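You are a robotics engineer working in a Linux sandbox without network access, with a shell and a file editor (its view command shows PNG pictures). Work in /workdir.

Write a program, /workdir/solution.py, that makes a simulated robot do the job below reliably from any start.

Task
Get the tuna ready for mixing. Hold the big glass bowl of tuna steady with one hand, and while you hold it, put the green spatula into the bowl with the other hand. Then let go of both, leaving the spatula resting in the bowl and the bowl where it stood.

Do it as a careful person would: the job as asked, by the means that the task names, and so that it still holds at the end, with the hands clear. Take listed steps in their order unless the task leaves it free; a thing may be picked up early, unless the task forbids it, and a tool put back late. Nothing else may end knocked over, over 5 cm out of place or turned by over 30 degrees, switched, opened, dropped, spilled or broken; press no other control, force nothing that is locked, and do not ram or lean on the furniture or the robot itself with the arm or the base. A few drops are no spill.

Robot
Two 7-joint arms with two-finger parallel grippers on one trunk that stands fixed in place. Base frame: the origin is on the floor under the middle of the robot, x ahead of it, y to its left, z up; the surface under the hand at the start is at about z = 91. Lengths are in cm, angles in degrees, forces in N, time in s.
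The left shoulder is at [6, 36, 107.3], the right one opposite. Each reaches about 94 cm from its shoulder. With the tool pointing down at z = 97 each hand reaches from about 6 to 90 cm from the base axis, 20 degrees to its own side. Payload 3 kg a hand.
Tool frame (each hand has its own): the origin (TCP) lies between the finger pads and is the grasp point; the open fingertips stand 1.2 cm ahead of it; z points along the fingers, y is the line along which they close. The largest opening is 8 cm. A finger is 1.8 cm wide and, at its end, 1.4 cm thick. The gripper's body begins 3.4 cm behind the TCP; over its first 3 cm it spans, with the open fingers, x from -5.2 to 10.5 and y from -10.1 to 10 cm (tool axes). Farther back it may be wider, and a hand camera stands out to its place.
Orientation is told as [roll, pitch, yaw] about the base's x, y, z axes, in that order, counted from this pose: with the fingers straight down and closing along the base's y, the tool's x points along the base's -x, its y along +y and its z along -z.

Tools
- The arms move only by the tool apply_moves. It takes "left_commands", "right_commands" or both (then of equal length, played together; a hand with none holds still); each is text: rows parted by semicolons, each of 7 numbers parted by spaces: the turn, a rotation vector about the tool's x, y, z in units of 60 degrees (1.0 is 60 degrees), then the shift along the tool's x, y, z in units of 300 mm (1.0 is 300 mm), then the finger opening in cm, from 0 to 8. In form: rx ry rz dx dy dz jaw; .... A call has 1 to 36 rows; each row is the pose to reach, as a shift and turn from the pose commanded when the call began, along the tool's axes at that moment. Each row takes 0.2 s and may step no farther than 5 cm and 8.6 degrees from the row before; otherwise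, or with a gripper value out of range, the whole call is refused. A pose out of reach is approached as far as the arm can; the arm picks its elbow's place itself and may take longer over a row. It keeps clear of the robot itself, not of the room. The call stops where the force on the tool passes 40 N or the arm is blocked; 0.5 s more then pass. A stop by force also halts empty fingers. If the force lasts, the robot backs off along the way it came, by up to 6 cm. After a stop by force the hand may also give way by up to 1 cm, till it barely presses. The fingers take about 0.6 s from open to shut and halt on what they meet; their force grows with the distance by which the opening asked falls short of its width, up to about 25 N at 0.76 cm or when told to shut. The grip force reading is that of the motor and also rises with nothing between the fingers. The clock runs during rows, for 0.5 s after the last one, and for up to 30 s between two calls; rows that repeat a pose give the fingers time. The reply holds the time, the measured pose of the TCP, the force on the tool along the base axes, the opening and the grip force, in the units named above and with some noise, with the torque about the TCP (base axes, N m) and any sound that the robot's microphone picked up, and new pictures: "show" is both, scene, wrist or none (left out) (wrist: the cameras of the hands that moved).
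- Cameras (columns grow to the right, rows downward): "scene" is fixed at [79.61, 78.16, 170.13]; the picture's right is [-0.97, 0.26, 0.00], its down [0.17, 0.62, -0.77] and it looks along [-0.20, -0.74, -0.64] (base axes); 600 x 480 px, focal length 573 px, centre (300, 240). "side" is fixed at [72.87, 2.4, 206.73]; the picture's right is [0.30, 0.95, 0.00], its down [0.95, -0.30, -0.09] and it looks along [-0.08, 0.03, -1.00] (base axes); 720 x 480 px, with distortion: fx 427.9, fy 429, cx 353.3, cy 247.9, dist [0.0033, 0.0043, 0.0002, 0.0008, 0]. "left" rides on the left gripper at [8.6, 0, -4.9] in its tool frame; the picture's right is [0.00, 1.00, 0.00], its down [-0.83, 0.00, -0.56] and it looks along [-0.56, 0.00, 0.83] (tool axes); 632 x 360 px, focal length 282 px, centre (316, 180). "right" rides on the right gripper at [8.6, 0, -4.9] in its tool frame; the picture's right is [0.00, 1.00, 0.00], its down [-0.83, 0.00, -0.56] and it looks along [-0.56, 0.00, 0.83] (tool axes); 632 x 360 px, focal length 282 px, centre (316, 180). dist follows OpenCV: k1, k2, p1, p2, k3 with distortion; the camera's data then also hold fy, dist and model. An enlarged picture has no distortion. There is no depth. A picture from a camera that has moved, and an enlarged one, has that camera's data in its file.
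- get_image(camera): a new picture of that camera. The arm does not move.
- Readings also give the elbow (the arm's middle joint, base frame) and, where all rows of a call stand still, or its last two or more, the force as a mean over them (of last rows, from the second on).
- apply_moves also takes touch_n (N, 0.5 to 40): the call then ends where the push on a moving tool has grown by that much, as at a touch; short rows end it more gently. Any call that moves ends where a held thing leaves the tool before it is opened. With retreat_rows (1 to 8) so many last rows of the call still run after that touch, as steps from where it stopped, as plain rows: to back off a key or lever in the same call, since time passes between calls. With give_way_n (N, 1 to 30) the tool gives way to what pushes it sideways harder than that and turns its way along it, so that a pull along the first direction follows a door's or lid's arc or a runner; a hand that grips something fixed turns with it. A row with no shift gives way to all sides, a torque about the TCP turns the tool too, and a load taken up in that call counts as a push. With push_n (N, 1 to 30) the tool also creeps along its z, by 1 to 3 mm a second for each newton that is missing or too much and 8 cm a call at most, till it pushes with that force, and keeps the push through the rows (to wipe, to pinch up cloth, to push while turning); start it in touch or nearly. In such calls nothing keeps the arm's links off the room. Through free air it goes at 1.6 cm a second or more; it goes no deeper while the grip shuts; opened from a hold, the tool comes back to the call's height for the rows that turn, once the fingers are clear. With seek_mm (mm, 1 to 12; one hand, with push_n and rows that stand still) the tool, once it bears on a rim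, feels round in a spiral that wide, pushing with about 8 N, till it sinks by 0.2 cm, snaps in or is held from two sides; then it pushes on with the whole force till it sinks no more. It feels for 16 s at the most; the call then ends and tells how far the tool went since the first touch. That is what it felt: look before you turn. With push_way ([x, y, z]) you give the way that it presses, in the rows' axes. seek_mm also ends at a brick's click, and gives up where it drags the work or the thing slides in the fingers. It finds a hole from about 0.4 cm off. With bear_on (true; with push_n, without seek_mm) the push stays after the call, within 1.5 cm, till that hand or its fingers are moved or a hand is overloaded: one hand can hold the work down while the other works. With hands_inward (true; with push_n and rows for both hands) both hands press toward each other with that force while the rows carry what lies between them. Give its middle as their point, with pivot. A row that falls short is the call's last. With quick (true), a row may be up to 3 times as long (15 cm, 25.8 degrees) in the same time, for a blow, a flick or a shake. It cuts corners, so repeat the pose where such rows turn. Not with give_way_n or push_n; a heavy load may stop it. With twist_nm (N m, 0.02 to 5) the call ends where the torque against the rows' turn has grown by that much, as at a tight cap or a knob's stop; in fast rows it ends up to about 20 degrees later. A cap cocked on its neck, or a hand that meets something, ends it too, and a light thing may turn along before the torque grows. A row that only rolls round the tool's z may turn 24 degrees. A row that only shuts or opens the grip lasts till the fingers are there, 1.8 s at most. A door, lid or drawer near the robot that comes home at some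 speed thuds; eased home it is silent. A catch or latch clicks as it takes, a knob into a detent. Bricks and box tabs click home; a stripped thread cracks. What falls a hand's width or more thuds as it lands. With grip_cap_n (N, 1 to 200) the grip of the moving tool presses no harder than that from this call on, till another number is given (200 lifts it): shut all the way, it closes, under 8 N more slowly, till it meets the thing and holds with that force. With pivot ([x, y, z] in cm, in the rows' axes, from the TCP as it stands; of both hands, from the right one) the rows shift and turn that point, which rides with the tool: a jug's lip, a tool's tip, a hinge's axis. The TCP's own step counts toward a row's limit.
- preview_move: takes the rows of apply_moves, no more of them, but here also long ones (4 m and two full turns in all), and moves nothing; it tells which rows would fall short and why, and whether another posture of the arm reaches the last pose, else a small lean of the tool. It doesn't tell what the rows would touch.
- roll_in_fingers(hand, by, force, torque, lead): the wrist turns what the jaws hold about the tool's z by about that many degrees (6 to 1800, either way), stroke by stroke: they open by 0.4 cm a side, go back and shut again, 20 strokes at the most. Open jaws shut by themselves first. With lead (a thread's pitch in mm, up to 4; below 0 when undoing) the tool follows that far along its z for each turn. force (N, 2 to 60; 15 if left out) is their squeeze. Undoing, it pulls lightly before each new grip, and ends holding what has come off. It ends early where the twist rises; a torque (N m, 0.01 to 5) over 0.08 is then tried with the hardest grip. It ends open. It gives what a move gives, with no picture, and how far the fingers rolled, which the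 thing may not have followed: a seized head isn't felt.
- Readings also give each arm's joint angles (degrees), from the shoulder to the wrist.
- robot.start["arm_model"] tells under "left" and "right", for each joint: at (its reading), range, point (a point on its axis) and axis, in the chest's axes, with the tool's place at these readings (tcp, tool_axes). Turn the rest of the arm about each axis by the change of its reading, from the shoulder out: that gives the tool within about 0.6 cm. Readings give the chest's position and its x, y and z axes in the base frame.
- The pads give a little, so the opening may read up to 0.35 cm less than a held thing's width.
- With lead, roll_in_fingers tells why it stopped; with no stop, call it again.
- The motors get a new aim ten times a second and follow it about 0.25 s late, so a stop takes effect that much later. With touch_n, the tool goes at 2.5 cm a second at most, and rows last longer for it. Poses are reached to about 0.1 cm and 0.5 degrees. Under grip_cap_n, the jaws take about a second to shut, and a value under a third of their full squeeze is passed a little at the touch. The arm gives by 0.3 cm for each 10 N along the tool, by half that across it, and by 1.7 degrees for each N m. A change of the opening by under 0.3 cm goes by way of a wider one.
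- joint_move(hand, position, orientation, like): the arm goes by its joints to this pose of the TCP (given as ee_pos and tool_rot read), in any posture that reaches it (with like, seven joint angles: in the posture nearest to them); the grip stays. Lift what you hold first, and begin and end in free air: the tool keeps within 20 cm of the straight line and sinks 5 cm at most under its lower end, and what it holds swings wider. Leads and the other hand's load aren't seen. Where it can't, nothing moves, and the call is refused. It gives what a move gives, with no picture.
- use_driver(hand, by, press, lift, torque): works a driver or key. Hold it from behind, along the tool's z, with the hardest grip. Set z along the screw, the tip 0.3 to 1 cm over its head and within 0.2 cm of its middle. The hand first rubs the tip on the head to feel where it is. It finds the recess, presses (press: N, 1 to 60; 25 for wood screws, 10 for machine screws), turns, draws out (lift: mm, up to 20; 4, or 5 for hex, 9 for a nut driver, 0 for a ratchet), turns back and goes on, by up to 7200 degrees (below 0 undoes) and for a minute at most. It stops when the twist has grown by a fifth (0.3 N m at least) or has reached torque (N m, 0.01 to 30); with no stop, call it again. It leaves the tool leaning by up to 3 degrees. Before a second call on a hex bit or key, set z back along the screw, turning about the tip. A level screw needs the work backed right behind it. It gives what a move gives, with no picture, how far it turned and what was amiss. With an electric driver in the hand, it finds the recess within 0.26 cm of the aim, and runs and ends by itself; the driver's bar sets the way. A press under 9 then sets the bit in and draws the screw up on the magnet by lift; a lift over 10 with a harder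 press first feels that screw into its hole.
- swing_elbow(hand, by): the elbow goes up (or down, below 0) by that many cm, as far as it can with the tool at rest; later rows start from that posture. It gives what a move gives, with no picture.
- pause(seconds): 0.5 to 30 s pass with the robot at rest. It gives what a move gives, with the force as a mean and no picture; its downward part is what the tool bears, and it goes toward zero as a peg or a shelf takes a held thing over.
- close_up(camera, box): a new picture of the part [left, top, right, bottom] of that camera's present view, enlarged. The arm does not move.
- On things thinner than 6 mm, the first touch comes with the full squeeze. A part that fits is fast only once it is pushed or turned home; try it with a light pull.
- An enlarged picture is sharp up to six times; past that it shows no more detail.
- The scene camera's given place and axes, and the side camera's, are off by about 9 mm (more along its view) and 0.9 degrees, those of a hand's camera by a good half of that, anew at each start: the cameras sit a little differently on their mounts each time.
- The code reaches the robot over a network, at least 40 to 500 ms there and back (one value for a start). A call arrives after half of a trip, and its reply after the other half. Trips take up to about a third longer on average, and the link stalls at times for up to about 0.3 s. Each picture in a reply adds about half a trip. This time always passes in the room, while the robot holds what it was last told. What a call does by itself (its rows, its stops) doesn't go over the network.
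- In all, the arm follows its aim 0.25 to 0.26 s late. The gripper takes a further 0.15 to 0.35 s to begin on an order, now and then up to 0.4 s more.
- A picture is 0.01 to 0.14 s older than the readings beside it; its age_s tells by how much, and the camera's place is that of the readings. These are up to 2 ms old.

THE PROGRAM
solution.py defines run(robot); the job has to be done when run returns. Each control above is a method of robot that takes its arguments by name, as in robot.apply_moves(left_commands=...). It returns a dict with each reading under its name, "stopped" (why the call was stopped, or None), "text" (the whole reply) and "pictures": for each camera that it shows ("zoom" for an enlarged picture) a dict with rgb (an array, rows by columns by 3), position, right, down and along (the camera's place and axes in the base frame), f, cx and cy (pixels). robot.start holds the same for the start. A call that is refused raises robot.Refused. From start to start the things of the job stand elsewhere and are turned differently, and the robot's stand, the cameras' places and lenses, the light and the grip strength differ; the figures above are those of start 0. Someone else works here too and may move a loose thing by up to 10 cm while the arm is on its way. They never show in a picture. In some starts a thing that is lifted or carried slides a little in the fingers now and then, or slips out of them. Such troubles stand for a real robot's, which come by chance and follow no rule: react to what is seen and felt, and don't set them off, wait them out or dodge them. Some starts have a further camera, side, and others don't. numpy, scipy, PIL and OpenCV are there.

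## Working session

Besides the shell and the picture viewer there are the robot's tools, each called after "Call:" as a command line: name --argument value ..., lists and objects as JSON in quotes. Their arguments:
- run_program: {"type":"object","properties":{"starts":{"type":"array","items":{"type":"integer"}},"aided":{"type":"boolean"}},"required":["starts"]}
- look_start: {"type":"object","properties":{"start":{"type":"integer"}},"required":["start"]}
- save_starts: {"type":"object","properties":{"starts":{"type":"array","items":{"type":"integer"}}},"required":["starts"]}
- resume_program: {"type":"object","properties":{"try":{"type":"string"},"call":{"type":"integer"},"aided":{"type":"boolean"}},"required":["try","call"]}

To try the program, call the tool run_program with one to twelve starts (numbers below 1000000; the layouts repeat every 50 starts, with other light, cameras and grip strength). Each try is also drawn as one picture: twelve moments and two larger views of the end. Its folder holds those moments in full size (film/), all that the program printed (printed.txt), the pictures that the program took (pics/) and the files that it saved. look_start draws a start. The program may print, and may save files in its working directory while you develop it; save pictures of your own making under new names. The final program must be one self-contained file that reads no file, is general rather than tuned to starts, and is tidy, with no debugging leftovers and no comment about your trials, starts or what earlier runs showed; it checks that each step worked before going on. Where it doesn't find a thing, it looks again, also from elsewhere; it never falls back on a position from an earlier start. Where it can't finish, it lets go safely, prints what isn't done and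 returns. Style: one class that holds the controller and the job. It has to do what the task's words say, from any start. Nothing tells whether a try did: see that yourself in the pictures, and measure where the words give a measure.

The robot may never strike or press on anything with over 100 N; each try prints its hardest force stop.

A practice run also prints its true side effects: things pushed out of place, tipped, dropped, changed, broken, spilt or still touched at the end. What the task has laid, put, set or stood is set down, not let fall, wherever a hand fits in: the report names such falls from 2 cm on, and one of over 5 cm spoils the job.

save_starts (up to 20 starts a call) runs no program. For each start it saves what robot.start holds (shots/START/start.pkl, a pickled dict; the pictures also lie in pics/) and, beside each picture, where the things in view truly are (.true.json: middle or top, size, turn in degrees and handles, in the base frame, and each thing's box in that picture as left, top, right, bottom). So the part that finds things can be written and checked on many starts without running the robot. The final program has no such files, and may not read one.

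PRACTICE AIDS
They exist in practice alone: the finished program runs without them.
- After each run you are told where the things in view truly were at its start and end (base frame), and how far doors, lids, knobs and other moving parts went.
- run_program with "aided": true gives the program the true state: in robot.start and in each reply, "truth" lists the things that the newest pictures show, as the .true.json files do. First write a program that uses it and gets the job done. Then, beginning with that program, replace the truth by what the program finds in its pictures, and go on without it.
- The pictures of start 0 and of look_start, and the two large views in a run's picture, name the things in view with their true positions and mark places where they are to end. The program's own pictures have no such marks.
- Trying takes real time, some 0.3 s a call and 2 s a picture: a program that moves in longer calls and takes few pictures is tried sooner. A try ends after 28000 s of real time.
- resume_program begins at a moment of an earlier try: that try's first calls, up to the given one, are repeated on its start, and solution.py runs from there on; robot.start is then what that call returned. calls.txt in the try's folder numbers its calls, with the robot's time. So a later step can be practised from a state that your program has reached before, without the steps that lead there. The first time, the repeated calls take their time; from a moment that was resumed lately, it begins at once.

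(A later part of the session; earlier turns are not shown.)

```bash
cd /workdir/dev && cat part2.py
```

```text
# ---------------------------------------------------------------- what the arms can do

def wrist(hand, poses):
    """Where the forearm ends."""
    up = poses[..., :3, 2]
    flange = poses[..., :3, 3] + 21 * up
    outward = flange - SHOULDER[hand]
    outward = outward - up * (outward * up).sum(axis=-1, keepdims=True)
    return flange - 8.8 * outward / np.linalg.norm(outward, axis=-1, keepdims=True)


def reach_margin(hand, poses):
    """How far the arm is from being stretched out or folded up."""
    distance = np.linalg.norm(wrist(hand, poses) - SHOULDER[hand], axis=-1)
    return np.minimum(71.9 - distance, distance - 22)


def easy_yaw(hand, poses):
    """The yaw at which the last joint would be in the middle of its range."""
    way = poses[..., :3, 3] - SHOULDER[hand]
    return np.degrees(np.arctan2(way[..., 1], way[..., 0])) - 45 * SIDE[hand]


def twist(hand, poses):
    """How far the last joint is from the middle of its range, which ends at 164."""
    return wrapped(np.degrees(np.arctan2(poses[..., 1, 0], poses[..., 0, 0])) - easy_yaw(hand, poses))


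def within_reach(hand, target):
    """The pose, shifted toward or away from the shoulder as far as the arm needs."""
    way = (target[:3, 3] - SHOULDER[hand]) * [1, 1, 0]
    way /= np.linalg.norm(way)
    options = np.array([pose(*(way * shift)) @ target for shift in sorted(range(-40, 20), key=abs)])
    return options[np.argmax(reach_margin(hand, options) > 2.5)]


def park_pose(hand):
    return pose(42, 38 * SIDE[hand], COUNTER + 35)


def arm_balls(hand, poses):
    """Centres and radii of balls that cover hand and forearm."""
    end = wrist(hand, poses)
    way = SHOULDER[hand] + [0, 0, 30] - end
    forearm = np.stack([end + way * length for length in (0, 8, 16, 24, 32)], axis=-2)
    return (np.concatenate([carried(poses, HAND_BALLS[:, :3]), forearm], axis=-2),
            np.r_[HAND_BALLS[:, 3], 7.5, 6.5, 6.5, 6.5, 6.5])


def spatula_balls(poses):
    """Centres and radii of a few balls that cover the spatula."""
    along = np.linspace(-12, 11.5, 9)
    return carried(poses, np.outer(along, [1, 0, 0])), np.interp(along, *OUTLINE.T) + 0.3


def gap(a, b):
    """The least distance between two sets of balls."""
    distance = np.linalg.norm(a[0][..., :, None, :] - b[0][..., None, :, :], axis=-1)
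    return (distance - a[1][:, None] - b[1]).min(axis=(-1, -2))


def bowl_gap(bowl, balls):
    """The least distance between balls and the bowl's wall."""
    centres, radii = balls
    level = np.minimum(centres[..., 2], RIM_TOP - 0.3)
    wall = RIM_RADIUS - 0.05 * (RIM_TOP - level) ** 2
    outside = np.linalg.norm(centres[..., :2] - bowl, axis=-1) - wall
    return (np.hypot(outside, centres[..., 2] - level) - 0.35 - radii).min(axis=-1)


def column_gap(balls):
    """The least distance between balls and the columns that bear the shoulders."""
    centres, radii = balls
    return np.min([np.linalg.norm(centres[..., :2] - SHOULDER[hand][:2], axis=-1) - radii - 10
                   for hand in HANDS], axis=(0, -1))


def way_between(hand, start, goal, shares, start_yaw=None, about=(0, 0, 0), turn_shares=None):
    """Poses at shares of the way from start to goal.

    The point `about` of the hand goes straight, and the hand turns the way round
    that its last joint allows.
    """
    first, last = angles(start), angles(goal)
    first[0] = easy_yaw(hand, start) + twist(hand, start) if start_yaw is None else start_yaw
    short_way = first[0] + wrapped(last[0] - first[0])
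    stays_near = abs(short_way - first[0]) < 30 and abs(short_way - easy_yaw(hand, goal)) < 200
    last[0] = short_way if stays_near else easy_yaw(hand, goal) + twist(hand, goal)
    turn_shares = shares if turn_shares is None else turn_shares
    poses = np.tile(np.eye(4), (len(shares), 1, 1))
    poses[:, :3, :3] = Rotation.from_euler(
        "ZYX", first + np.outer(turn_shares, last - first), degrees=True).as_matrix()
    about = np.asarray(about, float)
    here, there = (matrix[:3, :3] @ about + matrix[:3, 3] for matrix in (start, goal))
    poses[:, :3, 3] = here + np.outer(shares, there - here) - poses[:, :3, :3] @ about
    return poses


# ---------------------------------------------------------------- planning

def hold_pose(bowl, around, flip, lean):
    """A hand that pinches the rim, `around` degrees round the bowl."""
    return (pose(*bowl, RIM_TOP - 0.6, around + 90) @ pose(y=0.1 - RIM_RADIUS, roll=WALL_SLOPE)
            @ pose(yaw=flip, pitch=lean))


def grip_pose(at, tilt, flip=0):
    """A hand in the spatula's frame, its fingertips just over the spatula's underside."""
    fingertips = 1.2 * np.cos(np.radians(tilt)) + 0.9 * abs(np.sin(np.radians(tilt)))
    return pose(HALF_LENGTH - at, 0, fingertips + 0.15 - HALF_THICKNESS, 0, -tilt) @ pose(yaw=flip)


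def rest_pose(bowl, around, slope, roll, depth):
    """The spatula with its handle on the rim, `around` degrees round the bowl."""
    return (pose(*bowl, RIM_TOP, around + 180) @ pose(x=-RIM_RADIUS, pitch=slope)
            @ pose(x=depth - HALF_LENGTH, z=HALF_THICKNESS, roll=roll))


def before_bowl(bowl, spatula):
    """The spatula drawn back along itself till its blade is over the rim."""
    way = spatula[:2, 0] / np.linalg.norm(spatula[:2, 0])
    tip = spatula[:2, 3] + HALF_LENGTH * spatula[:2, 0]
    return raised(spatula @ pose(x=-max(0, (tip - bowl) @ way + RIM_RADIUS + 2)), 2.5)


def lifted(bowl, spatula):
    """The spatula taken clear of where it lies."""
    if over_bowl(bowl, spatula):
        return before_bowl(bowl, spatula)
    return raised(spatula, CARRY_HEIGHT)


def over_bowl(bowl, spatula):
    return np.linalg.norm(carried(spatula, np.array([[10.0, 0, 0]]))[0, :2] - bowl) < RIM_RADIUS - 2


def rests_in_bowl(bowl, spatula):
    """Whether the blade lies down in the bowl, with the spatula's weight well inside the rim."""
    blade, middle = carried(spatula, np.array([[10.0, 0, 0], [0, 0, 0]]))
    return (np.linalg.norm(blade[:2] - bowl) < 8 and blade[2] < RIM_TOP - 2
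            and np.linalg.norm(middle[:2] - bowl) < RIM_RADIUS - 1 and middle[2] > COUNTER + 4)


def hold_options(hand, bowl):
    """Ways for a hand to hold the rim, with their costs."""
    ways = np.array(list(itertools.product(
        SIDE[hand] * np.arange(70, 171, 10), (0, 180), (-20, -10, 0, 10, 20))))
    poses = np.array([hold_pose(bowl, *way) for way in ways])
    reach = reach_margin(hand, raised(poses, 5))
    turn = abs(twist(hand, poses))
    room = bowl_gap(bowl, arm_balls(hand, poses))
    cost = lack(reach, 4) + lack(160 - turn, 25) / 10 + abs(ways[:, 2]) / 15 + 2 * lack(room, 1.2)
    fit = (reach > 1) & (turn < 160) & (room > 0.5)
    return SimpleNamespace(ways=ways[fit], poses=poses[fit], cost=cost[fit])


def rest_options(hand, bowl, grip):
    """Ways for a hand with this grip to lay the spatula in the bowl, with their costs."""
    depth = min(HALF_LENGTH - grip[0, 3] - FINGERS_TO_RIM, DEPTH[1])
    ways = np.array(list(itertools.product(
        SIDE[hand] * np.arange(100, 181, 10), (20, 16, 12, 8), (0, -12, 12, -24, 24), [depth])))
    poses = np.array([rest_pose(bowl, *way) for way in ways]) @ grip
    reach = reach_margin(hand, raised(poses, 2.5))
    room = bowl_gap(bowl, arm_balls(hand, poses))
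    cost = lack(reach, 3) + (20 - ways[:, 1]) / 5 + abs(ways[:, 2]) / 10 + lack(room, 2)
    fit = (reach > 0.7) & (room > 1) & (depth >= DEPTH[0])
    return SimpleNamespace(ways=ways[fit], poses=poses[fit], cost=cost[fit])


def grip_cost(hand, bowl, spatula, grip):
    """How awkward it is to take or leave the spatula at this pose; infinite if impossible."""
    poses = np.array([raised(spatula, height) for height in (0, 3, 6, 9)] + [lifted(bowl, spatula)]) @ grip
    reach = reach_margin(hand, poses).min()
    room = bowl_gap(bowl, arm_balls(hand, poses)).min()
    if reach < 1 or room < 1:
        return np.inf
    return lack(reach, 3) + lack(room, 3) + lack(160 - abs(twist(hand, poses[0])), 15) / 10


def crowding(gaps):
    """The cost of two hands coming this near each other."""
    return np.where(gaps < 2, np.inf, lack(gaps, 6) / 2)


def carry_way(hand, grip, start, goal, other_balls, start_yaw=None):
    """Hand poses that carry the spatula between two poses, and the least room on the way.

    The spatula turns about its middle: on the way, or else first, midway or last.
    """
    steps = np.linspace(0, 1, 25)
    held = np.linalg.inv(grip)
    options = []
    for shares, turn_shares in ((steps, steps), *(
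            (np.interp(steps, (0, at / 2, at / 2 + 0.5, 1), (0, at, at, 1)),
             np.clip(2 * steps - at, 0, 1)) for at in (0, 0.5, 1))):
        poses = way_between(hand, start @ grip, goal @ grip, shares, start_yaw, held[:3, 3], turn_shares)
        load = spatula_balls(poses @ held)
        room = min(gap(other_balls, arm_balls(hand, poses)).min(), gap(other_balls, load).min(),
                   column_gap(load).min(), 2 + 2 * reach_margin(hand, poses).min())
        options.append((poses, room))
    return max(options, key=lambda option: min(option[1], 6))


def job_plans(bowl, spatula, holds):
    """Plans for the whole job, best first; `holds` gives the hold options by hand."""
    plans = []
    for (holder, hold), at, tilt in itertools.product(holds.items(), (GRIP_AT, 20.5), (20, 10, 0)):
        picker, grip = OTHER[holder], grip_pose(at, tilt)
        cost = grip_cost(picker, bowl, spatula, grip) + (20 - tilt) / 10 + (GRIP_AT - at)
        if np.isinf(cost) or not len(hold.ways):
            continue
        rest = rest_options(picker, bowl, grip)
        centres, radii = arm_balls(holder, hold.poses)
        taking = np.array([spatula, lifted(bowl, spatula)]) @ grip
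        at_grip = gap((centres[:, None], radii), arm_balls(picker, taking)).min(axis=1)
        at_rest = gap((centres[:, None], radii), arm_balls(picker, rest.poses))
        costs = cost + (hold.cost + crowding(at_grip))[:, None] + rest.cost + crowding(at_rest)
        for _ in range(3):
            if not np.isfinite(costs).any():
                break
            i, j = np.unravel_index(costs.argmin(), costs.shape)
            way, room = carry_way(picker, grip, lifted(bowl, spatula),
                                  before_bowl(bowl, rest_pose(bowl, *rest.ways[j])), (centres[i], radii))
            plans.append(SimpleNamespace(
                cost=costs[i, j] + crowding(room), holder=holder, picker=picker, grip=grip,
                hold=hold.ways[i], rest=rest.ways[j], carry=way))
            costs[at_rest < at_rest[i, j] + 2] = np.inf
    return sorted((plan for plan in plans if np.isfinite(plan.cost)), key=lambda plan: plan.cost)


def aside_plans(bowl, spatula, bare):
    """Plans to lay the spatula where it is easier to take, best first.

    `bare` holds points at which the counter was seen to be bare.
    """
    holds = {hand: hold_options(hand, bowl) for hand in HANDS}
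    grips = [(hand, grip_pose(at, tilt, flip), abs(at - 19) / 4 + abs(tilt) / 20)
             for hand, at, tilt, flip in itertools.product(HANDS, (23, 19, 15, 12), (0, 15, -15), (0, 180))]
    grips = [(hand, grip, cost + grip_cost(hand, bowl, spatula, grip)) for hand, grip, cost in grips]
    grips = sorted((entry for entry in grips if np.isfinite(entry[2])), key=lambda entry: entry[2])[:8]
    bare = np.vstack([bare, carried(spatula, SPATULA_BALLS)[:, :2]]) if lies_flat(spatula) else bare
    spots = []
    for x, y, turn in itertools.product(range(-24, 25, 6), range(-24, 25, 6), range(-120, 121, 30)):
        spot = laid_flat(pose(x, y) @ spatula @ pose(yaw=turn))
        centres = spatula_balls(spot)[0][:, :2]
        if (np.linalg.norm(centres - bowl, axis=1).min() > RIM_RADIUS + 5
                and np.linalg.norm(centres[:, None] - bare, axis=-1).min(axis=1).max() < 3.7):
            spots.append((np.hypot(x, y) / 8 + abs(turn) / 60, spot))
    plans = []
    for effort, spot in sorted(spots, key=lambda entry: entry[0]):
        usual = [grip_cost(hand, bowl, spot, grip_pose(GRIP_AT, 20)) for hand in HANDS]
        cost, hand, grip = min(
            ((cost + grip_cost(hand, bowl, spot, grip), hand, grip) for hand, grip, cost in grips),
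            key=lambda entry: entry[0], default=(np.inf, None, None)) if min(usual) < 0.5 else (np.inf,) * 3
        after = job_plans(bowl, spot, holds) if np.isfinite(cost) else None
        if after:
            way, room = carry_way(hand, grip, lifted(bowl, spatula), lifted(bowl, spot),
                                  arm_balls(OTHER[hand], park_pose(OTHER[hand])))
            if room > 2:
                plans.append(SimpleNamespace(cost=effort + cost + after[0].cost + crowding(room),
                                             picker=hand, grip=grip, spot=spot, carry=way))
        if len(plans) == 8:
            break
    return sorted(plans, key=lambda plan: plan.cost)


# ---------------------------------------------------------------- the job

class TunaJob:
    """Controls the robot. A step that finds it hasn't worked raises RuntimeError."""

    def __init__(self, robot):
        self.robot = robot
        self.readings = dict(robot.start)
        self.jaws = {hand: 8.0 for hand in HANDS}
        self.mounts = {camera: np.zeros(6) for camera in robot.start["pictures"]}
        self.fixed_cameras = [camera for camera in self.mounts if camera not in HANDS]
        self.patterns = []
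        self.matches = []
        self.bowl = None
        self.spatula = None
        self.holder = None      # the hand on the bowl, and its way of holding
        self.hold = None
        self.carrier = None     # the hand that has the spatula, and its pose in the spatula's frame
        self.grip = None
        self.counter_spot = None
        self.set_down = False   # whether the spatula was set down in the held bowl

    # ---- the job's steps

    def run(self):
        views = self.learn([make_view(*entry) for entry in self.robot.start["pictures"].items()])
        for _ in range(ATTEMPTS):
            try:
                if self.attempt(views):
                    print("Done: the spatula rests in the bowl and both hands are clear.")
                    return
            except (RuntimeError, self.robot.Refused) as trouble:
                print(f"Starting over: {trouble}")
            views = None
        self.give_up()

    def attempt(self, views):
        """Goes on from whatever state things are in; tells whether the job is done."""
        self.free_hands()
        self.survey(views or self.look())
        if not (self.set_down and rests_in_bowl(self.bowl, self.spatula)):
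            self.set_down = False
            plan = self.choose_plan()
            if plan is None:
                self.lay_spatula_aside()
                return False
            if self.holder is None:
                self.park(plan.picker)
                self.take_hold(plan.holder, plan.hold)
            self.pick_up(plan.picker, plan.grip)
< truncated lines 320-379 >
...elf.lower_to_counter(hand, self.spatula @ grip)
            self.refine_spatula(self.look([hand]))
            self.counter_spot = self.spatula
        elif not self.move(hand, self.spatula @ grip, speed=0.5, touch=2):
            raise RuntimeError("the fingers met something on their way to the handle")
        self.set_jaws(hand, 0, force=200, rows=6)
        if not self.grips(hand, 1.2, 2.7):
            raise RuntimeError("the fingers didn't close on the handle")
        self.carrier, self.grip = hand, grip
        self.move(hand, raised(self.pose(hand), 2.5), speed=1)
        self.check_grip([hand])
        self.move(hand, lifted(self.bowl, self.spatula) @ grip, speed=2)
        self.check_grip([hand])

    def put_in_bowl(self, way):
        """Slides the blade in over the rim, lets it sink on the tuna and lays the handle on the rim."""
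        hand = self.carrier
        way = self.best_rest(way)
        self.carry_to(before_bowl(self.bowl, rest_pose(self.bowl, *way)))
        self.check_grip()
        way = self.best_rest(way)
        self.move(hand, before_bowl(self.bowl, rest_pose(self.bowl, *way)) @ self.grip, speed=1.5)
        self.check_hold()
        if not self.move(hand, raised(rest_pose(self.bowl, *way), 2.5) @ self.grip, speed=1, touch=5):
            raise RuntimeError("the spatula met something on its way into the bowl")
        self.check_grip()
        rest = rest_pose(self.bowl, *self.best_rest(way)) @ self.grip
        self.move(hand, raised(rest, 1.2), speed=0.4, touch=4)
        self.check_hold()
        self.set_jaws(hand, 0, force=3, rows=10)
        self.move(hand, raised(rest, -1.2), speed=0.2, touch=2)
        self.check_hold()
        self.set_jaws(hand, OPEN - 1)
        self.carrier, self.set_down = None, True
        self.withdraw(hand)

    def best_rest(self, planned):
        """The way to lay the spatula in the bowl that suits the grip as it now is."""
        rest = rest_options(self.carrier, self.bowl, self.grip)
        gaps = gap(arm_balls(self.holder, self.pose(self.holder)), arm_balls(self.carrier, rest.poses))
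        cost = rest.cost + crowding(gaps) + abs(rest.ways - planned)[:, :3].sum(axis=1) / 5
        if not np.isfinite(cost).any():
            raise RuntimeError("the spatula has slid too far in the fingers")
        return rest.ways[cost.argmin()]

    def release_bowl(self):
        if self.holder:
            hand, self.holder = self.holder, None
            self.withdraw(hand)

    # ---- putting things right

    def lay_spatula_aside(self):
        """Moves the spatula to where a hand can take it while the other holds the bowl."""
        for hand in HANDS:
            self.park(hand)
        self.survey(self.look())
        bare = np.vstack([on_level(view, pairs[:, :2], COUNTER)[:, :2] for view, _, pairs in self.matches])
        for plan in aside_plans(self.bowl, self.spatula, bare):
            if self.can_follow(self.carry_steps(plan) + [(plan.picker, plan.spot @ plan.grip)]):
                self.pick_up(plan.picker, plan.grip)
                self.counter_spot = plan.spot
                self.lay_on_counter()
                return
        raise RuntimeError("no hand can get at the spatula")

    def lay_on_counter(self):
        """Sets the carried spatula down at a spot known to be free."""
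        hand = self.carrier
        now = self.pose(hand) @ np.linalg.inv(self.grip)
        if now[2, 3] < COUNTER + CARRY_HEIGHT - 1 or over_bowl(self.bowl, now):
            self.move(hand, lifted(self.bowl, now if over_bowl(self.bowl, now) else laid_flat(now))
                      @ self.grip, speed=1.5)
        flip = 0 if self.grip[0, 0] > 0 else 180
        tilt = np.clip(-angles(self.grip @ pose(yaw=flip))[1], -20, 20)
        self.grip = grip_pose(HALF_LENGTH - self.grip[0, 3], tilt, flip)
        self.carry_to(raised(self.counter_spot, CARRY_HEIGHT))
        self.move(hand, raised(self.counter_spot @ self.grip, 5), speed=2)
        self.move(hand, raised(self.counter_spot @ self.grip, -0.6), speed=0.4, touch=3)
        self.carrier = None
        self.withdraw(hand)

    def free_hands(self):
        """After a step that failed, gets every hand but the one on the bowl out of the way."""
        if self.carrier and not self.grips(self.carrier, 1.2, 2.7):
            self.carrier = None
        if self.carrier:
            self.lay_on_counter()
        if self.holder and not self.grips(self.holder, 0.25, 1.3):
            self.holder = None
        for hand in HANDS:
            if hand != self.holder and (self.jaws[hand] < 8 or self.pose(hand)[2, 3] < COUNTER + 25):
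                self.withdraw(hand)

    def give_up(self):
        for step in (self.free_hands, self.free_hands, self.release_bowl):
            try:
                step()
            except (RuntimeError, self.robot.Refused) as trouble:
                print(f"While letting go: {trouble}")
        if self.set_down:
            print("Not done: the spatula was set down, but it wasn't seen to rest in the bowl.")
        else:
            print("Not done: the spatula hasn't been put into the bowl.")

    # ---- checks

    def grips(self, hand, thinnest, thickest):
        return self.jaws[hand] == 0 and thinnest < self.readings[f"{hand}_gripper_width"] < thickest

    def check_hold(self):
        if not self.grips(self.holder, 0.25, 1.3):
            raise RuntimeError("the bowl is no longer held")

    def check_grip(self, cameras=None):
        """Finds how the spatula now sits in the fingers."""
        hand = self.carrier
        expected = self.pose(hand) @ np.linalg.inv(self.grip)
        fit = fit_spatula(self.look(cameras, learn=False), expected, (2, 0.3, 2, 1.5, 12, 2))
        if not fit.views:
            raise RuntimeError("the spatula isn't where it should be in the fingers")
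        self.grip = np.linalg.inv(fit.pose) @ self.pose(hand)

    def refine_bowl(self, views):
        centre, score = fit_bowl(views, self.bowl, 2)
        if score < RIM_SHOWS:
            raise RuntimeError("the bowl is no longer where it was seen")
        self.bowl = centre

    def refine_spatula(self, views):
        spread = (2, 2, 0, 8, 0, 0) if lies_flat(self.spatula) else (1, 1, 1, 4, 4, 8)
        fit = fit_spatula(views, self.spatula, spread)
        shift, turn = difference(fit.pose, self.spatula)
        if not fit.sure or shift > 2 or turn > 12:
            raise RuntimeError("the spatula is no longer where it was seen")
        self.spatula = fit.pose

    # ---- looking

    def look(self, cameras=None, learn=True):
        views = [make_view(camera, self.robot.get_image(camera=camera)["pictures"][camera])
                 for camera in cameras or self.mounts]
        return self.learn(views) if learn else self.corrected(views)

    def learn(self, views):
        """Refines the cameras' mounts from the counter's pattern in new views."""
        for view in self.corrected(views):
            if view.camera in self.fixed_cameras and len(self.patterns) >= 8:
                continue
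            pattern = counter_pattern(view)
            found = [(view, other, match_patterns(pattern, known)) for other, known in self.patterns
                     if view.camera in HANDS or other.camera != view.camera]
            found.sort(key=lambda match: -len(match[2]))
            self.matches += [match for match in found[:4] if len(match[2]) >= 6]
            if len(self.patterns) < 8:
                self.patterns.append((view, pattern))
        if self.matches:
            self.mounts = fit_mounts(self.mounts, self.matches)
        return self.corrected(views)

    def corrected(self, views):
        for view in views:
            view.pose = view.given @ pose(*self.mounts[view.camera])
        return views

    def survey(self, views):
        """Finds bowl and spatula, looking from further places as long as one is missing."""
        free = [hand for hand in HANDS if hand != self.holder]
        outlooks = [(hand, pose(x, y * SIDE[hand], COUNTER + 35, yaw * SIDE[hand], pitch))
                    for x, y, yaw, pitch in ((42, 38, 0, 0), (42, 14, 0, 15), (58, 20, -25, 10), (45, 45, 40, 15))
                    for hand in free]
        while True:
            bowl = self.bowl if self.holder else search_bowl(views)
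            fit = search_spatula(views)
            if bowl is not None and fit and fit.sure and fit.views > 1:
                self.bowl, self.spatula = bowl, fit.pose
                return
            if not outlooks:
                raise RuntimeError(f"can't find the {'bowl' if bowl is None else 'spatula'}")
            hand, outlook = outlooks.pop(0)
            if self.can_follow([(hand, outlook)]):
                self.move(hand, outlook)
                views = views[-6:] + self.look([hand, *self.fixed_cameras])
                self.park(hand)

    @staticmethod
    def bowl_outlook(hand, hold):
        return within_reach(hand, hold @ pose(x=-2, z=15))

    @staticmethod
    def spatula_outlook(hand, taking):
        return within_reach(hand, pose(*taking[:2, 3], taking[2, 3] + 20, angles(taking)[0]))

    # ---- moving

    def pose(self, hand):
        roll, pitch, yaw = self.readings[f"{hand}_tool_rot"]
        return pose(*self.readings[f"{hand}_ee_pos"], yaw, pitch, roll)

    def yaw(self, hand):
        """The hand's yaw, with the whole turns that its last joint implies."""
        now = self.pose(hand)
        rough = easy_yaw(hand, now) + SIDE[hand] * (self.readings[f"{hand}_joint angles"][6] + 45)
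        return rough + wrapped(angles(now)[0] - rough)

    def rows(self, hand, poses):
        """Poses as the text of a command; the turn goes on smoothly past half a turn."""
        relative = np.linalg.inv(self.pose(hand)) @ np.array(poses)
        rows, last = [], np.zeros(3)
        for step in relative:
            turn = Rotation.from_matrix(step[:3, :3]).as_rotvec(degrees=True)
            other_way = turn * (1 - 360 / max(np.linalg.norm(turn), 1e-9))
            last = min((turn, other_way), key=lambda option: np.linalg.norm(option - last))
            numbers = [*(TOOL_AXES @ last / 60), *(TOOL_AXES @ step[:3, 3] / 30), self.jaws[hand]]
            rows.append(" ".join(f"{number:.4f}" for number in numbers))
        return "; ".join(rows)

    def can_follow(self, steps):
        """Asks the robot whether its arms can go through (hand, pose) steps, one after the other."""
        tracks = {hand: [self.pose(hand)] for hand in HANDS}
        for hand, goal in steps:
            start_yaw = self.yaw(hand) if len(tracks[hand]) == 1 else None
            way = way_between(hand, tracks[hand][-1], goal, np.linspace(0, 1, 9), start_yaw)
            turn = 8 * difference(way[0], way[1])[1]
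            for step in way[[8] if turn < 60 else [4, 8] if turn < 120 else [2, 4, 6, 8]]:
                tracks[hand].append(step)
                tracks[OTHER[hand]].append(tracks[OTHER[hand]][-1])
        try:
            reply = self.robot.preview_move(
                **{f"{hand}_commands": self.rows(hand, tracks[hand][1:]) for hand in HANDS})
        except self.robot.Refused:
            return True
        return "fall short" not in reply["text"]

    def command(self, hand, poses, **options):
        reply = self.robot.apply_moves(**{f"{hand}_commands": self.rows(hand, poses)}, **options)
        self.readings.update(reply)
        if hand == self.carrier and self.jaws[hand] == 0 and not self.grips(hand, 1.2, 2.7):
            raise RuntimeError("the spatula has slipped out of the fingers")
        return reply["stopped"]

    def follow(self, hand, way, speed=3.5, touch=None):
        """Goes through closely spaced poses at `speed` cm a row, starting and ending gently.

        With `touch`, it tells whether the hand got to the end without meeting that force.
        """
        steps = [max(shift / speed, turn / min(7, 2.5 * speed), 1e-6)
                 for shift, turn in map(difference, way[:-1], way[1:])]
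        marks = np.r_[0, np.cumsum(steps)]
        ramp = [0.3, 0.7] if marks[-1] > 3 and not touch else []
        paces = np.r_[ramp, np.ones(int(np.ceil(marks[-1] - 2 * sum(ramp)))), ramp[::-1]]
        poses = []
        for place in np.interp(np.cumsum(paces) / paces.sum() * marks[-1], marks, np.arange(len(way))):
            i = min(int(place), len(way) - 2)
            step = np.linalg.inv(way[i]) @ way[i + 1]
            part = pose(*(step[:3, 3] * (place - i)))
            part[:3, :3] = Rotation.from_rotvec(
                Rotation.from_matrix(step[:3, :3]).as_rotvec() * (place - i)).as_matrix()
            poses.append(way[i] @ part)
        for chunk in np.array_split(np.array(poses), (len(poses) - 1) // 24 + 1):
            stopped = self.command(hand, chunk, **({"touch_n": touch} if touch else {}))
            if stopped and touch:
                return False
            shift, turn = difference(self.pose(hand), chunk[-1])
            if stopped or shift > 2 or turn > 6:
                raise RuntimeError(f"the {hand} arm didn't get where it was sent ({stopped})")
        return True

    def move(self, hand, goal, speed=3.5, jaw=None, touch=None):
        if jaw is not None:
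            self.jaws[hand] = jaw
        way = way_between(hand, self.pose(hand), goal, np.linspace(0, 1, 13), self.yaw(hand))
        return self.follow(hand, way, speed, touch)

    def carry_to(self, spatula):
        hand = self.carrier
        way, _ = carry_way(hand, self.grip, self.pose(hand) @ np.linalg.inv(self.grip), spatula,
                           arm_balls(OTHER[hand], self.pose(OTHER[hand])), self.yaw(hand))
        self.follow(hand, way, speed=2.5)

    def lower_to_counter(self, hand, goal):
        """Feels for the counter with the open fingertips and stays just above it."""
        if self.move(hand, raised(goal, 1.5), speed=0.5, touch=3):
            self.move(hand, raised(goal, -0.6), speed=0.2, touch=2.5)
        height = self.pose(hand)[2, 3] - goal[2, 3]
        if height > 0.45:
            raise RuntimeError("the fingers met something on their way to the handle")
        self.move(hand, raised(goal, max(height + 0.12, -0.3)), speed=0.2)

    def set_jaws(self, hand, opening, force=200, rows=5):
        self.jaws[hand] = opening
        self.command(hand, [self.pose(hand)] * rows, grip_cap_n=force)

    def withdraw(self, hand):
        """Opens the fingers, draws them out upward and parks the hand."""
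        if self.jaws[hand] < OPEN - 1:
            self.set_jaws(hand, OPEN - 1)
        now = self.pose(hand)
        if now[2, 3] < COUNTER + 22:
            self.move(hand, now @ pose(z=3), speed=1)
            self.move(hand, within_reach(hand, raised(now, COUNTER + 25 - now[2, 3])), speed=2.5)
        self.park(hand)

    def park(self, hand):
        if difference(self.pose(hand), park_pose(hand))[0] > 1 or self.jaws[hand] < 8:
            self.move(hand, park_pose(hand), jaw=8.0)


def run(robot):
    TunaJob(robot).run()
```

```bash
cd /workdir/dev && cat debug.py build.sh common.py t_plan2.py t_per.py; ls /workdir /workdir/runs
```

```text
# ================= development logging =================
import time as _time, traceback as _tb
np.set_printoptions(precision=2, suppress=True, linewidth=200)
class _Spy:
    def __init__(s, r):
        s.r = r; s.start = r.start; s.Refused = r.Refused; s.T = {}; s.n = 0; s.t = 0; s.see(r.start)
        if NO_SIDE:
            s.start = dict(r.start); s.start['pictures'] = {k: v for k, v in r.start['pictures'].items() if k != 'side'}
    def see(s, o):
        s.t = o.get('time', s.t)
        for t in o.get('truth', []):
            if t['name'] in ('glass mixing bowl', 'green spatula'):
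                old = s.T.get(t['name']); s.T[t['name']] = t
    def __getattr__(s, k):
        def f(**a):
            s.n += 1
            try: o = getattr(s.r, k)(**a)
            except s.r.Refused as e: print('   REFUSED', k, e); raise
            s.see(o)
            if k == 'preview_move': print('   preview', o['text'][:260])
            if k == 'apply_moves':
                extra = [l for l in o['text'].split('\n') if not l.startswith(('left_', 'right_', 'chest', 'time', 'left joints', 'right joints')) and 'changed by as much' not in l]
                if extra: print('   call', s.n, 't', s.t, extra)
            return o
        return f
def _sp(T): return np.r_[T[:3, 3], angles(T)]
class Dev(TunaJob):
    def tr(s, n):
        t = s.robot.T.get(n); return t and (t['centre'], t['yaw'], t['tilt'])
    def log(s, *a): print('[%d %.0fs]' % (s.robot.n, s.robot.t), *a)
    def hand(s, h): return h, _sp(s.pose(h)), 'w', s.readings[h + '_gripper_width'], s.readings[h + '_grip_force'], 'F', s.readings[h + '_ft_force'], 'M', s.readings[h + '_torque']
    def survey(s, v):
        super().survey(v); s.log('survey bowl', s.bowl, s.tr('glass mixing bowl'), 'spat', _sp(s.spatula), s.tr('green spatula'))
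    def refine_bowl(s, v):
        c, sc = fit_bowl(v, s.bowl, 2); s.log('bowl', c, '%.1f' % sc, s.tr('glass mixing bowl')); super().refine_bowl(v)
    def refine_spatula(s, v):
        try: super().refine_spatula(v)
        finally: s.log('spat', _sp(s.spatula), s.tr('green spatula'))
    def check_grip(s, *a):
        try: super().check_grip(*a)
        finally: s.log('grip', _sp(s.grip), 'spat', _sp(s.pose(s.carrier) @ np.linalg.inv(s.grip)), s.tr('green spatula'))
    def choose_plan(s):
        p = super().choose_plan()
        s.log('plan', p and (round(float(p.cost), 1), p.picker, _sp(p.grip), p.hold, p.rest)); return p
    def best_rest(s, w):
        r = super().best_rest(w)
        if abs(r - w)[:3].sum() > 0: s.log('rest changed', r)
        return r
    def set_jaws(s, h, o, **k):
        s.log('before jaws', o, k, *s.hand(h)) if s.carrier == h else None
        super().set_jaws(h, o, **k)
        if s.carrier == h and s.robot.T and TRUTH_LOOK: s.robot.get_image(camera=h); s.log('   true', s.tr('green spatula'))
        elif o == 0: s.log('jaws', o, *s.hand(h), s.readings[h + '_joint angles'])
NO_SIDE = False; TRUTH_LOOK = True
def run(robot):
    t = _time.process_time(); j = Dev(_Spy(robot)); j.run(); print('cpu %.1f' % (_time.process_time() - t))
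#!/bin/sh
cd /workdir/dev
if [ "$1" = final ]; then cat part1.py part2.py > ../solution.py; else cat part1.py part2.py debug.py $2 > ../solution.py; fi
cat part1.py part2.py > sol.py; python3 -m py_compile ../solution.py
import pickle, json, glob, os, numpy as np, cv2
def load(s):
    d=pickle.load(open(f'/workdir/shots/{s}/start.pkl','rb'))
    T={}
    for f in glob.glob(f'/workdir/shots/{s}/pics/*.true.json'):
        for t in json.load(open(f))['things']: T[t['name']]=t
    return d,T
def starts(): return sorted(int(x) for x in os.listdir('/workdir/shots'))
def sheet(ims,cols,name,scale=1):
    h=max(i.shape[0] for i in ims); w=max(i.shape[1] for i in ims)
    rows=(len(ims)+cols-1)//cols
    o=np.zeros((rows*h,cols*w,3),np.uint8)
    for k,i in enumerate(ims):
        o[k//cols*h:k//cols*h+i.shape[0],k%cols*w:k%cols*w+i.shape[1]]=i
    if scale!=1: o=cv2.resize(o,None,fx=scale,fy=scale,interpolation=cv2.INTER_AREA)
    cv2.imwrite(name,o[:,:,::-1])
from common import *
from sol import *
import time
np.set_printoptions(precision=1,suppress=True,linewidth=200)
sp_=lambda T: np.r_[T[:3,3],angles(T)]
for s in range(20):
    d,T=load(s); C=np.array(T['glass mixing bowl']['centre'][:2]); sp=T['green spatula']; S=laid_flat(pose(*sp['centre'],sp['yaw']))
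    t=time.time(); P=job_plans(C,S,{h:hold_options(h,C) for h in HANDS}); t=time.time()-t
    if P: p=P[0]; print(s,len(P),'%.1fs cost %.1f'%(t,p.cost),p.picker,sp_(p.grip),p.hold,p.rest)
    else:
        class R: start=d
        j=TunaJob(R); j.learn([make_view(*e) for e in d['pictures'].items()])
        bare=np.vstack([on_level(v,p[:,:2],COUNTER)[:,:2] for v,_,p in j.matches])
        t=time.time(); A=aside_plans(C,S,bare); print(s,'aside',time.time()-t,sp_(S))
        for a in A[:3]: print('    ',a.cost,a.picker,sp_(a.grip),sp_(a.spot))
from common import *
import sys,time
from part1 import *
np.set_printoptions(precision=2,suppress=True,linewidth=200)
def views_of(d,skip=()):
    V=[make_view(n,p) for n,p in d['pictures'].items() if n not in skip]
    P=[counter_pattern(v) for v in V]
    M=[(V[i],V[j],match_patterns(P[i],P[j])) for i,j in itertools.combinations(range(len(V)),2)]
    m=fit_mounts({v.camera:np.zeros(6) for v in V},[x for x in M if len(x[2])])
    for v in V: v.pose=v.given@pose(*m[v.camera])
    return V
if __name__=='__main__':
  for skip in ((),('side',)):
    EB=[];ES=[];SC=[];TT=[]
    for s in starts():
        d,T=load(s); t=time.time(); V=views_of(d,skip)
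        C=np.array(T['glass mixing bowl']['centre'][:2]); sp=T['green spatula']
        c=search_bowl(V); f=search_spatula(V); TT.append(time.time()-t)
        sc=fit_bowl(V,C,1)[1]; false=max(fit_bowl(V,C+o,2.5)[1] for o in ([7,0],[0,7],[-7,0],[0,-7]))
        SC.append((sc,false))
        eb=np.linalg.norm(c-C) if c is not None else 99
        es=(np.linalg.norm(f.pose[:3,3]-sp['centre']),abs(wrapped(angles(f.pose)[0]-sp['yaw']))) if f else (99,99)
        EB.append(eb);ES.append(es)
        if eb>.8 or es[0]>.9 or es[1]>2 or not f.sure: print(s,skip,'bowl %.2f score %.2f false %.2f'%(eb,sc,false),'spat',np.array(es),f and (f.sure,f.views,round(f.agreed,2),round(f.shown,2)))
    print('bowl',np.percentile(EB,[50,90,100]),'spat',np.percentile(ES,[50,90,100],axis=0).T,'score',np.percentile(SC,[0,10,50,100],axis=0).T,'time',np.percentile(TT,[50,100]))
/workdir:
__pycache__
dev
pics
runs
shots
solution.py
start0
view

/workdir/runs:
002_start0
003_start0
004_start0
007_start0
007_start1
007_start2
007_start3
```

```bash
cd /workdir/dev && sed -n 315,385p part2.py; ls /workdir/runs/007_start3 /workdir/runs/007_start3/pics | head -60; cat /workdir/runs/007_start3/printed.txt | cut -c1-220 | head -40
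```

```text
                return False
            if self.holder is None:
                self.park(plan.picker)
                self.take_hold(plan.holder, plan.hold)
            self.pick_up(plan.picker, plan.grip)
            self.put_in_bowl(plan.rest)
            self.survey(self.look())
            if not rests_in_bowl(self.bowl, self.spatula):
                raise RuntimeError("the spatula doesn't lie well in the bowl")
        self.release_bowl()
        self.survey(self.look())
        return rests_in_bowl(self.bowl, self.spatula)

    def choose_plan(self):
        """The best plan that the arms can follow, keeping the hold on the bowl if it can."""
        if self.holder:
            kept = SimpleNamespace(ways=[self.hold], poses=self.pose(self.holder)[None], cost=np.zeros(1))
            plan = self.first_possible(job_plans(self.bowl, self.spatula, {self.holder: kept}))
            if plan:
                return plan
            self.release_bowl()
        holds = {hand: hold_options(hand, self.bowl) for hand in HANDS}
        return self.first_possible(job_plans(self.bowl, self.spatula, holds))

    def first_possible(self, plans):
        for plan in plans[:12]:
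            steps = []
            if self.holder is None:
                hold = hold_pose(self.bowl, *plan.hold)
                steps = [(plan.picker, park_pose(plan.picker)),
                         (plan.holder, self.bowl_outlook(plan.holder, hold)), (plan.holder, hold)]
            rest = rest_pose(self.bowl, *plan.rest) @ plan.grip
            steps += self.carry_steps(plan) + [(plan.picker, raised(rest, 2.5)), (plan.picker, rest)]
            if self.can_follow(steps):
                return plan
        return None

    def carry_steps(self, plan):
        taking = self.spatula @ plan.grip
        poses = [self.spatula_outlook(plan.picker, taking), taking, *plan.carry[::6]]
        return [(plan.picker, step) for step in poses]

    def take_hold(self, hand, way):
        """Pinches the bowl's rim, looking at it anew at each stage of the approach."""
        self.move(hand, self.bowl_outlook(hand, hold_pose(self.bowl, *way)), jaw=OPEN)
        self.refine_bowl(self.look([hand, *self.fixed_cameras]))
        self.move(hand, hold_pose(self.bowl, *way) @ pose(z=4.5), speed=2.5)
        self.refine_bowl(self.look([hand, *self.fixed_cameras]))
        if not self.move(hand, hold_pose(self.bowl, *way), speed=0.5, touch=3):
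            raise RuntimeError("the fingers met something on their way round the rim")
        self.refine_bowl(self.look([hand, *self.fixed_cameras]))
        self.move(hand, hold_pose(self.bowl, *way), speed=0.3)
        self.set_jaws(hand, 0, force=20, rows=9)
        if not self.grips(hand, 0.25, 1.3):
            raise RuntimeError("the fingers didn't close on the rim")
        self.holder, self.hold = hand, way

    def pick_up(self, hand, grip):
        """Takes the spatula, looking at it anew at each stage of the approach, and lifts it clear."""
        self.move(hand, self.spatula_outlook(hand, self.spatula @ grip), jaw=OPEN)
        self.refine_spatula(self.look([hand, *self.fixed_cameras]))
        self.move(hand, raised(self.spatula @ grip, 5), speed=2.5)
        self.refine_spatula(self.look([hand] if lies_flat(self.spatula) else None))
        if lies_flat(self.spatula):
            self.lower_to_counter(hand, self.spatula @ grip)
            self.refine_spatula(self.look([hand]))
            self.counter_spot = self.spatula
        elif not self.move(hand, self.spatula @ grip, speed=0.5, touch=2):
            raise RuntimeError("the fingers met something on their way to the handle")
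        self.set_jaws(hand, 0, force=200, rows=6)
        if not self.grips(hand, 1.2, 2.7):
/workdir/runs/007_start3:
calls.txt
film
film.png
pics
printed.txt
solution.py

/workdir/runs/007_start3/pics:
000_left.json
000_left.png
000_right.json
000_right.png
000_scene.json
000_scene.png
000_side.json
000_side.png
005_right.json
005_right.png
006_scene.json
006_scene.png
007_side.json
007_side.png
009_right.json
009_right.png
010_scene.json
010_scene.png
011_side.json
011_side.png
013_right.json
013_right.png
014_scene.json
014_scene.png
015_side.json
015_side.png
020_left.json
020_left.png
021_scene.json
021_scene.png
022_side.json
022_side.png
024_left.json
024_left.png
029_left.json
029_left.png
034_scene.json
034_scene.png
035_right.json
035_right.png
036_left.json
036_left.png
037_side.json
037_side.png
040_left.json
040_left.png
041_scene.json
041_scene.png
042_side.json
042_side.png
044_left.json
[0 0s] survey bowl [80.25 -3.75] ([80.4, -3.8, 96.3], -11.0, 0) spat [ 46.83  34.73  91.55 -43.15   0.     0.  ] ([47.1, 34.6, 91.5], -42.0, 0)
   preview every row is in reach
[1 0s] plan (1.8, 'left', array([ -9.05,   0.  ,   0.94,   0.  , -10.  ,   0.  ]), array([-100,    0,    0]), array([130. ,  20. ,   0. ,  19.5]))
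[6 8s] bowl [80.12 -3.94] 4.5 ([80.4, -3.8, 96.3], -11.0, 0)
[10 10s] bowl [80.12 -3.94] 3.8 ([80.4, -3.8, 96.3], -11.0, 0)
[14 13s] bowl [80.12 -3.94] 3.8 ([80.4, -3.8, 96.3], -11.0, 0)
[16 20s] jaws 0 right [ 78.1  -15.75 101.11 -10.2   -0.3   14.3 ] w 0.58 20.5 F [1.4, 2.2, 1.3] M [0.17, -0.04, -0.22] [9.6, 36.5, 4.6, 76.6, 11.8, 61.6, 18.1]
[20 23s] spat [ 46.98  34.63  91.55 -42.64   0.     0.  ] ([47.1, 34.6, 91.5], -42.0, 0)
[22 26s] spat [ 46.87  34.71  91.55 -42.75   0.     0.  ] ([47.1, 34.6, 91.5], -42.0, 0)
[26 31s] spat [ 46.87  34.71  91.55 -42.75   0.     0.  ] ([47.1, 34.6, 91.5], -42.0, 0)
Starting over: the spatula is no longer where it was seen
[33 38s] survey bowl [80.12 -3.94] ([80.3, -4.0, 96.3], -11.0, 0) spat [ 47.02  34.57  91.55 -42.61   0.     0.  ] ([47.1, 34.6, 91.5], -42.0, 0)
   preview every row is in reach
[34 38s] plan (1.8, 'left', array([ -9.05,   0.  ,   0.94,   0.  , -10.  ,   0.  ]), array([-100,    0,    0]), array([130. ,  20. ,   0. ,  19.5]))
[38 42s] spat [ 47.11  34.61  91.55 -42.76   0.     0.  ] ([47.1, 34.6, 91.5], -42.0, 0)
[40 45s] spat [ 47.02  34.67  91.55 -42.59   0.     0.  ] ([47.1, 34.6, 91.5], -42.0, 0)
[44 51s] spat [ 47.02  34.67  91.55 -42.59   0.     0.  ] ([47.1, 34.6, 91.5], -42.0, 0)
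Starting over: the spatula is no longer where it was seen
[51 58s] survey bowl [80.12 -3.94] ([80.3, -4.0, 96.3], -10.0, 0) spat [ 47.14  34.55  91.55 -42.72   0.     0.  ] ([47.1, 34.6, 91.5], -42.0, 0)
   preview every row is in reach
[52 58s] plan (1.6, 'left', array([ -9.05,   0.  ,   0.94,   0.  , -10.  ,   0.  ]), array([-100,    0,    0]), array([130. ,  20. ,   0. ,  19.5]))
[56 61s] spat [ 47.14  34.55  91.55 -42.75   0.     0.  ] ([47.1, 34.6, 91.5], -42.0, 0)
[58 64s] spat [ 47.01  34.65  91.55 -42.68   0.     0.  ] ([47.1, 34.6, 91.5], -42.0, 0)
[62 70s] spat [ 47.01  34.65  91.55 -42.68   0.     0.  ] ([47.1, 34.6, 91.5], -42.0, 0)
Starting over: the spatula is no longer where it was seen
[69 78s] survey bowl [80.12 -3.94] ([80.3, -4.0, 96.3], -11.0, 0) spat [ 47.19  34.49  91.55 -42.76   0.     0.  ] ([47.1, 34.6, 91.5], -42.0, 0)
   preview every row is in reach
[70 78s] plan (1.6, 'left', array([ -9.05,   0.  ,   0.94,   0.  , -10.  ,   0.  ]), array([-100,    0,    0]), array([130. ,  20. ,   0. ,  19.5]))
[74 82s] spat [ 47.09  34.59  91.55 -42.7    0.     0.  ] ([47.1, 34.6, 91.5], -42.0, 0)
[76 85s] spat [ 46.95  34.66  91.55 -42.85   0.     0.  ] ([47.1, 34.6, 91.5], -42.0, 0)
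[80 91s] spat [ 46.95  34.66  91.55 -42.85   0.     0.  ] ([47.1, 34.6, 91.5], -42.0, 0)
Starting over: the spatula is no longer where it was seen
[87 98s] survey bowl [80.12 -3.94] ([80.3, -4.0, 96.3], -10.0, 0) spat [ 47.21  34.49  91.55 -42.66   0.     0.  ] ([47.1, 34.6, 91.5], -42.0, 0)
   preview every row is in reach
[88 98s] plan (1.6, 'left', array([ -9.05,   0.  ,   0.94,   0.  , -10.  ,   0.  ]), array([-100,    0,    0]), array([130. ,  20. ,   0. ,  19.5]))
[92 102s] spat [ 47.13  34.59  91.55 -42.53   0.     0.  ] ([47.1, 34.6, 91.5], -42.0, 0)
[94 105s] spat [ 47.03  34.68  91.55 -42.58   0.     0.  ] ([47.1, 34.6, 91.5], -42.0, 0)
[98 111s] spat [ 47.03  34.68  91.55 -42.58   0.     0.  ] ([47.1, 34.6, 91.5], -42.0, 0)
Starting over: the spatula is no longer where it was seen
[105 118s] survey bowl [80.12 -3.94] ([80.3, -4.0, 96.3], -10.0, 0) spat [ 47.18  34.5   91.55 -42.81   0.     0.  ] ([47.1, 34.6, 91.5], -42.0, 0)
```

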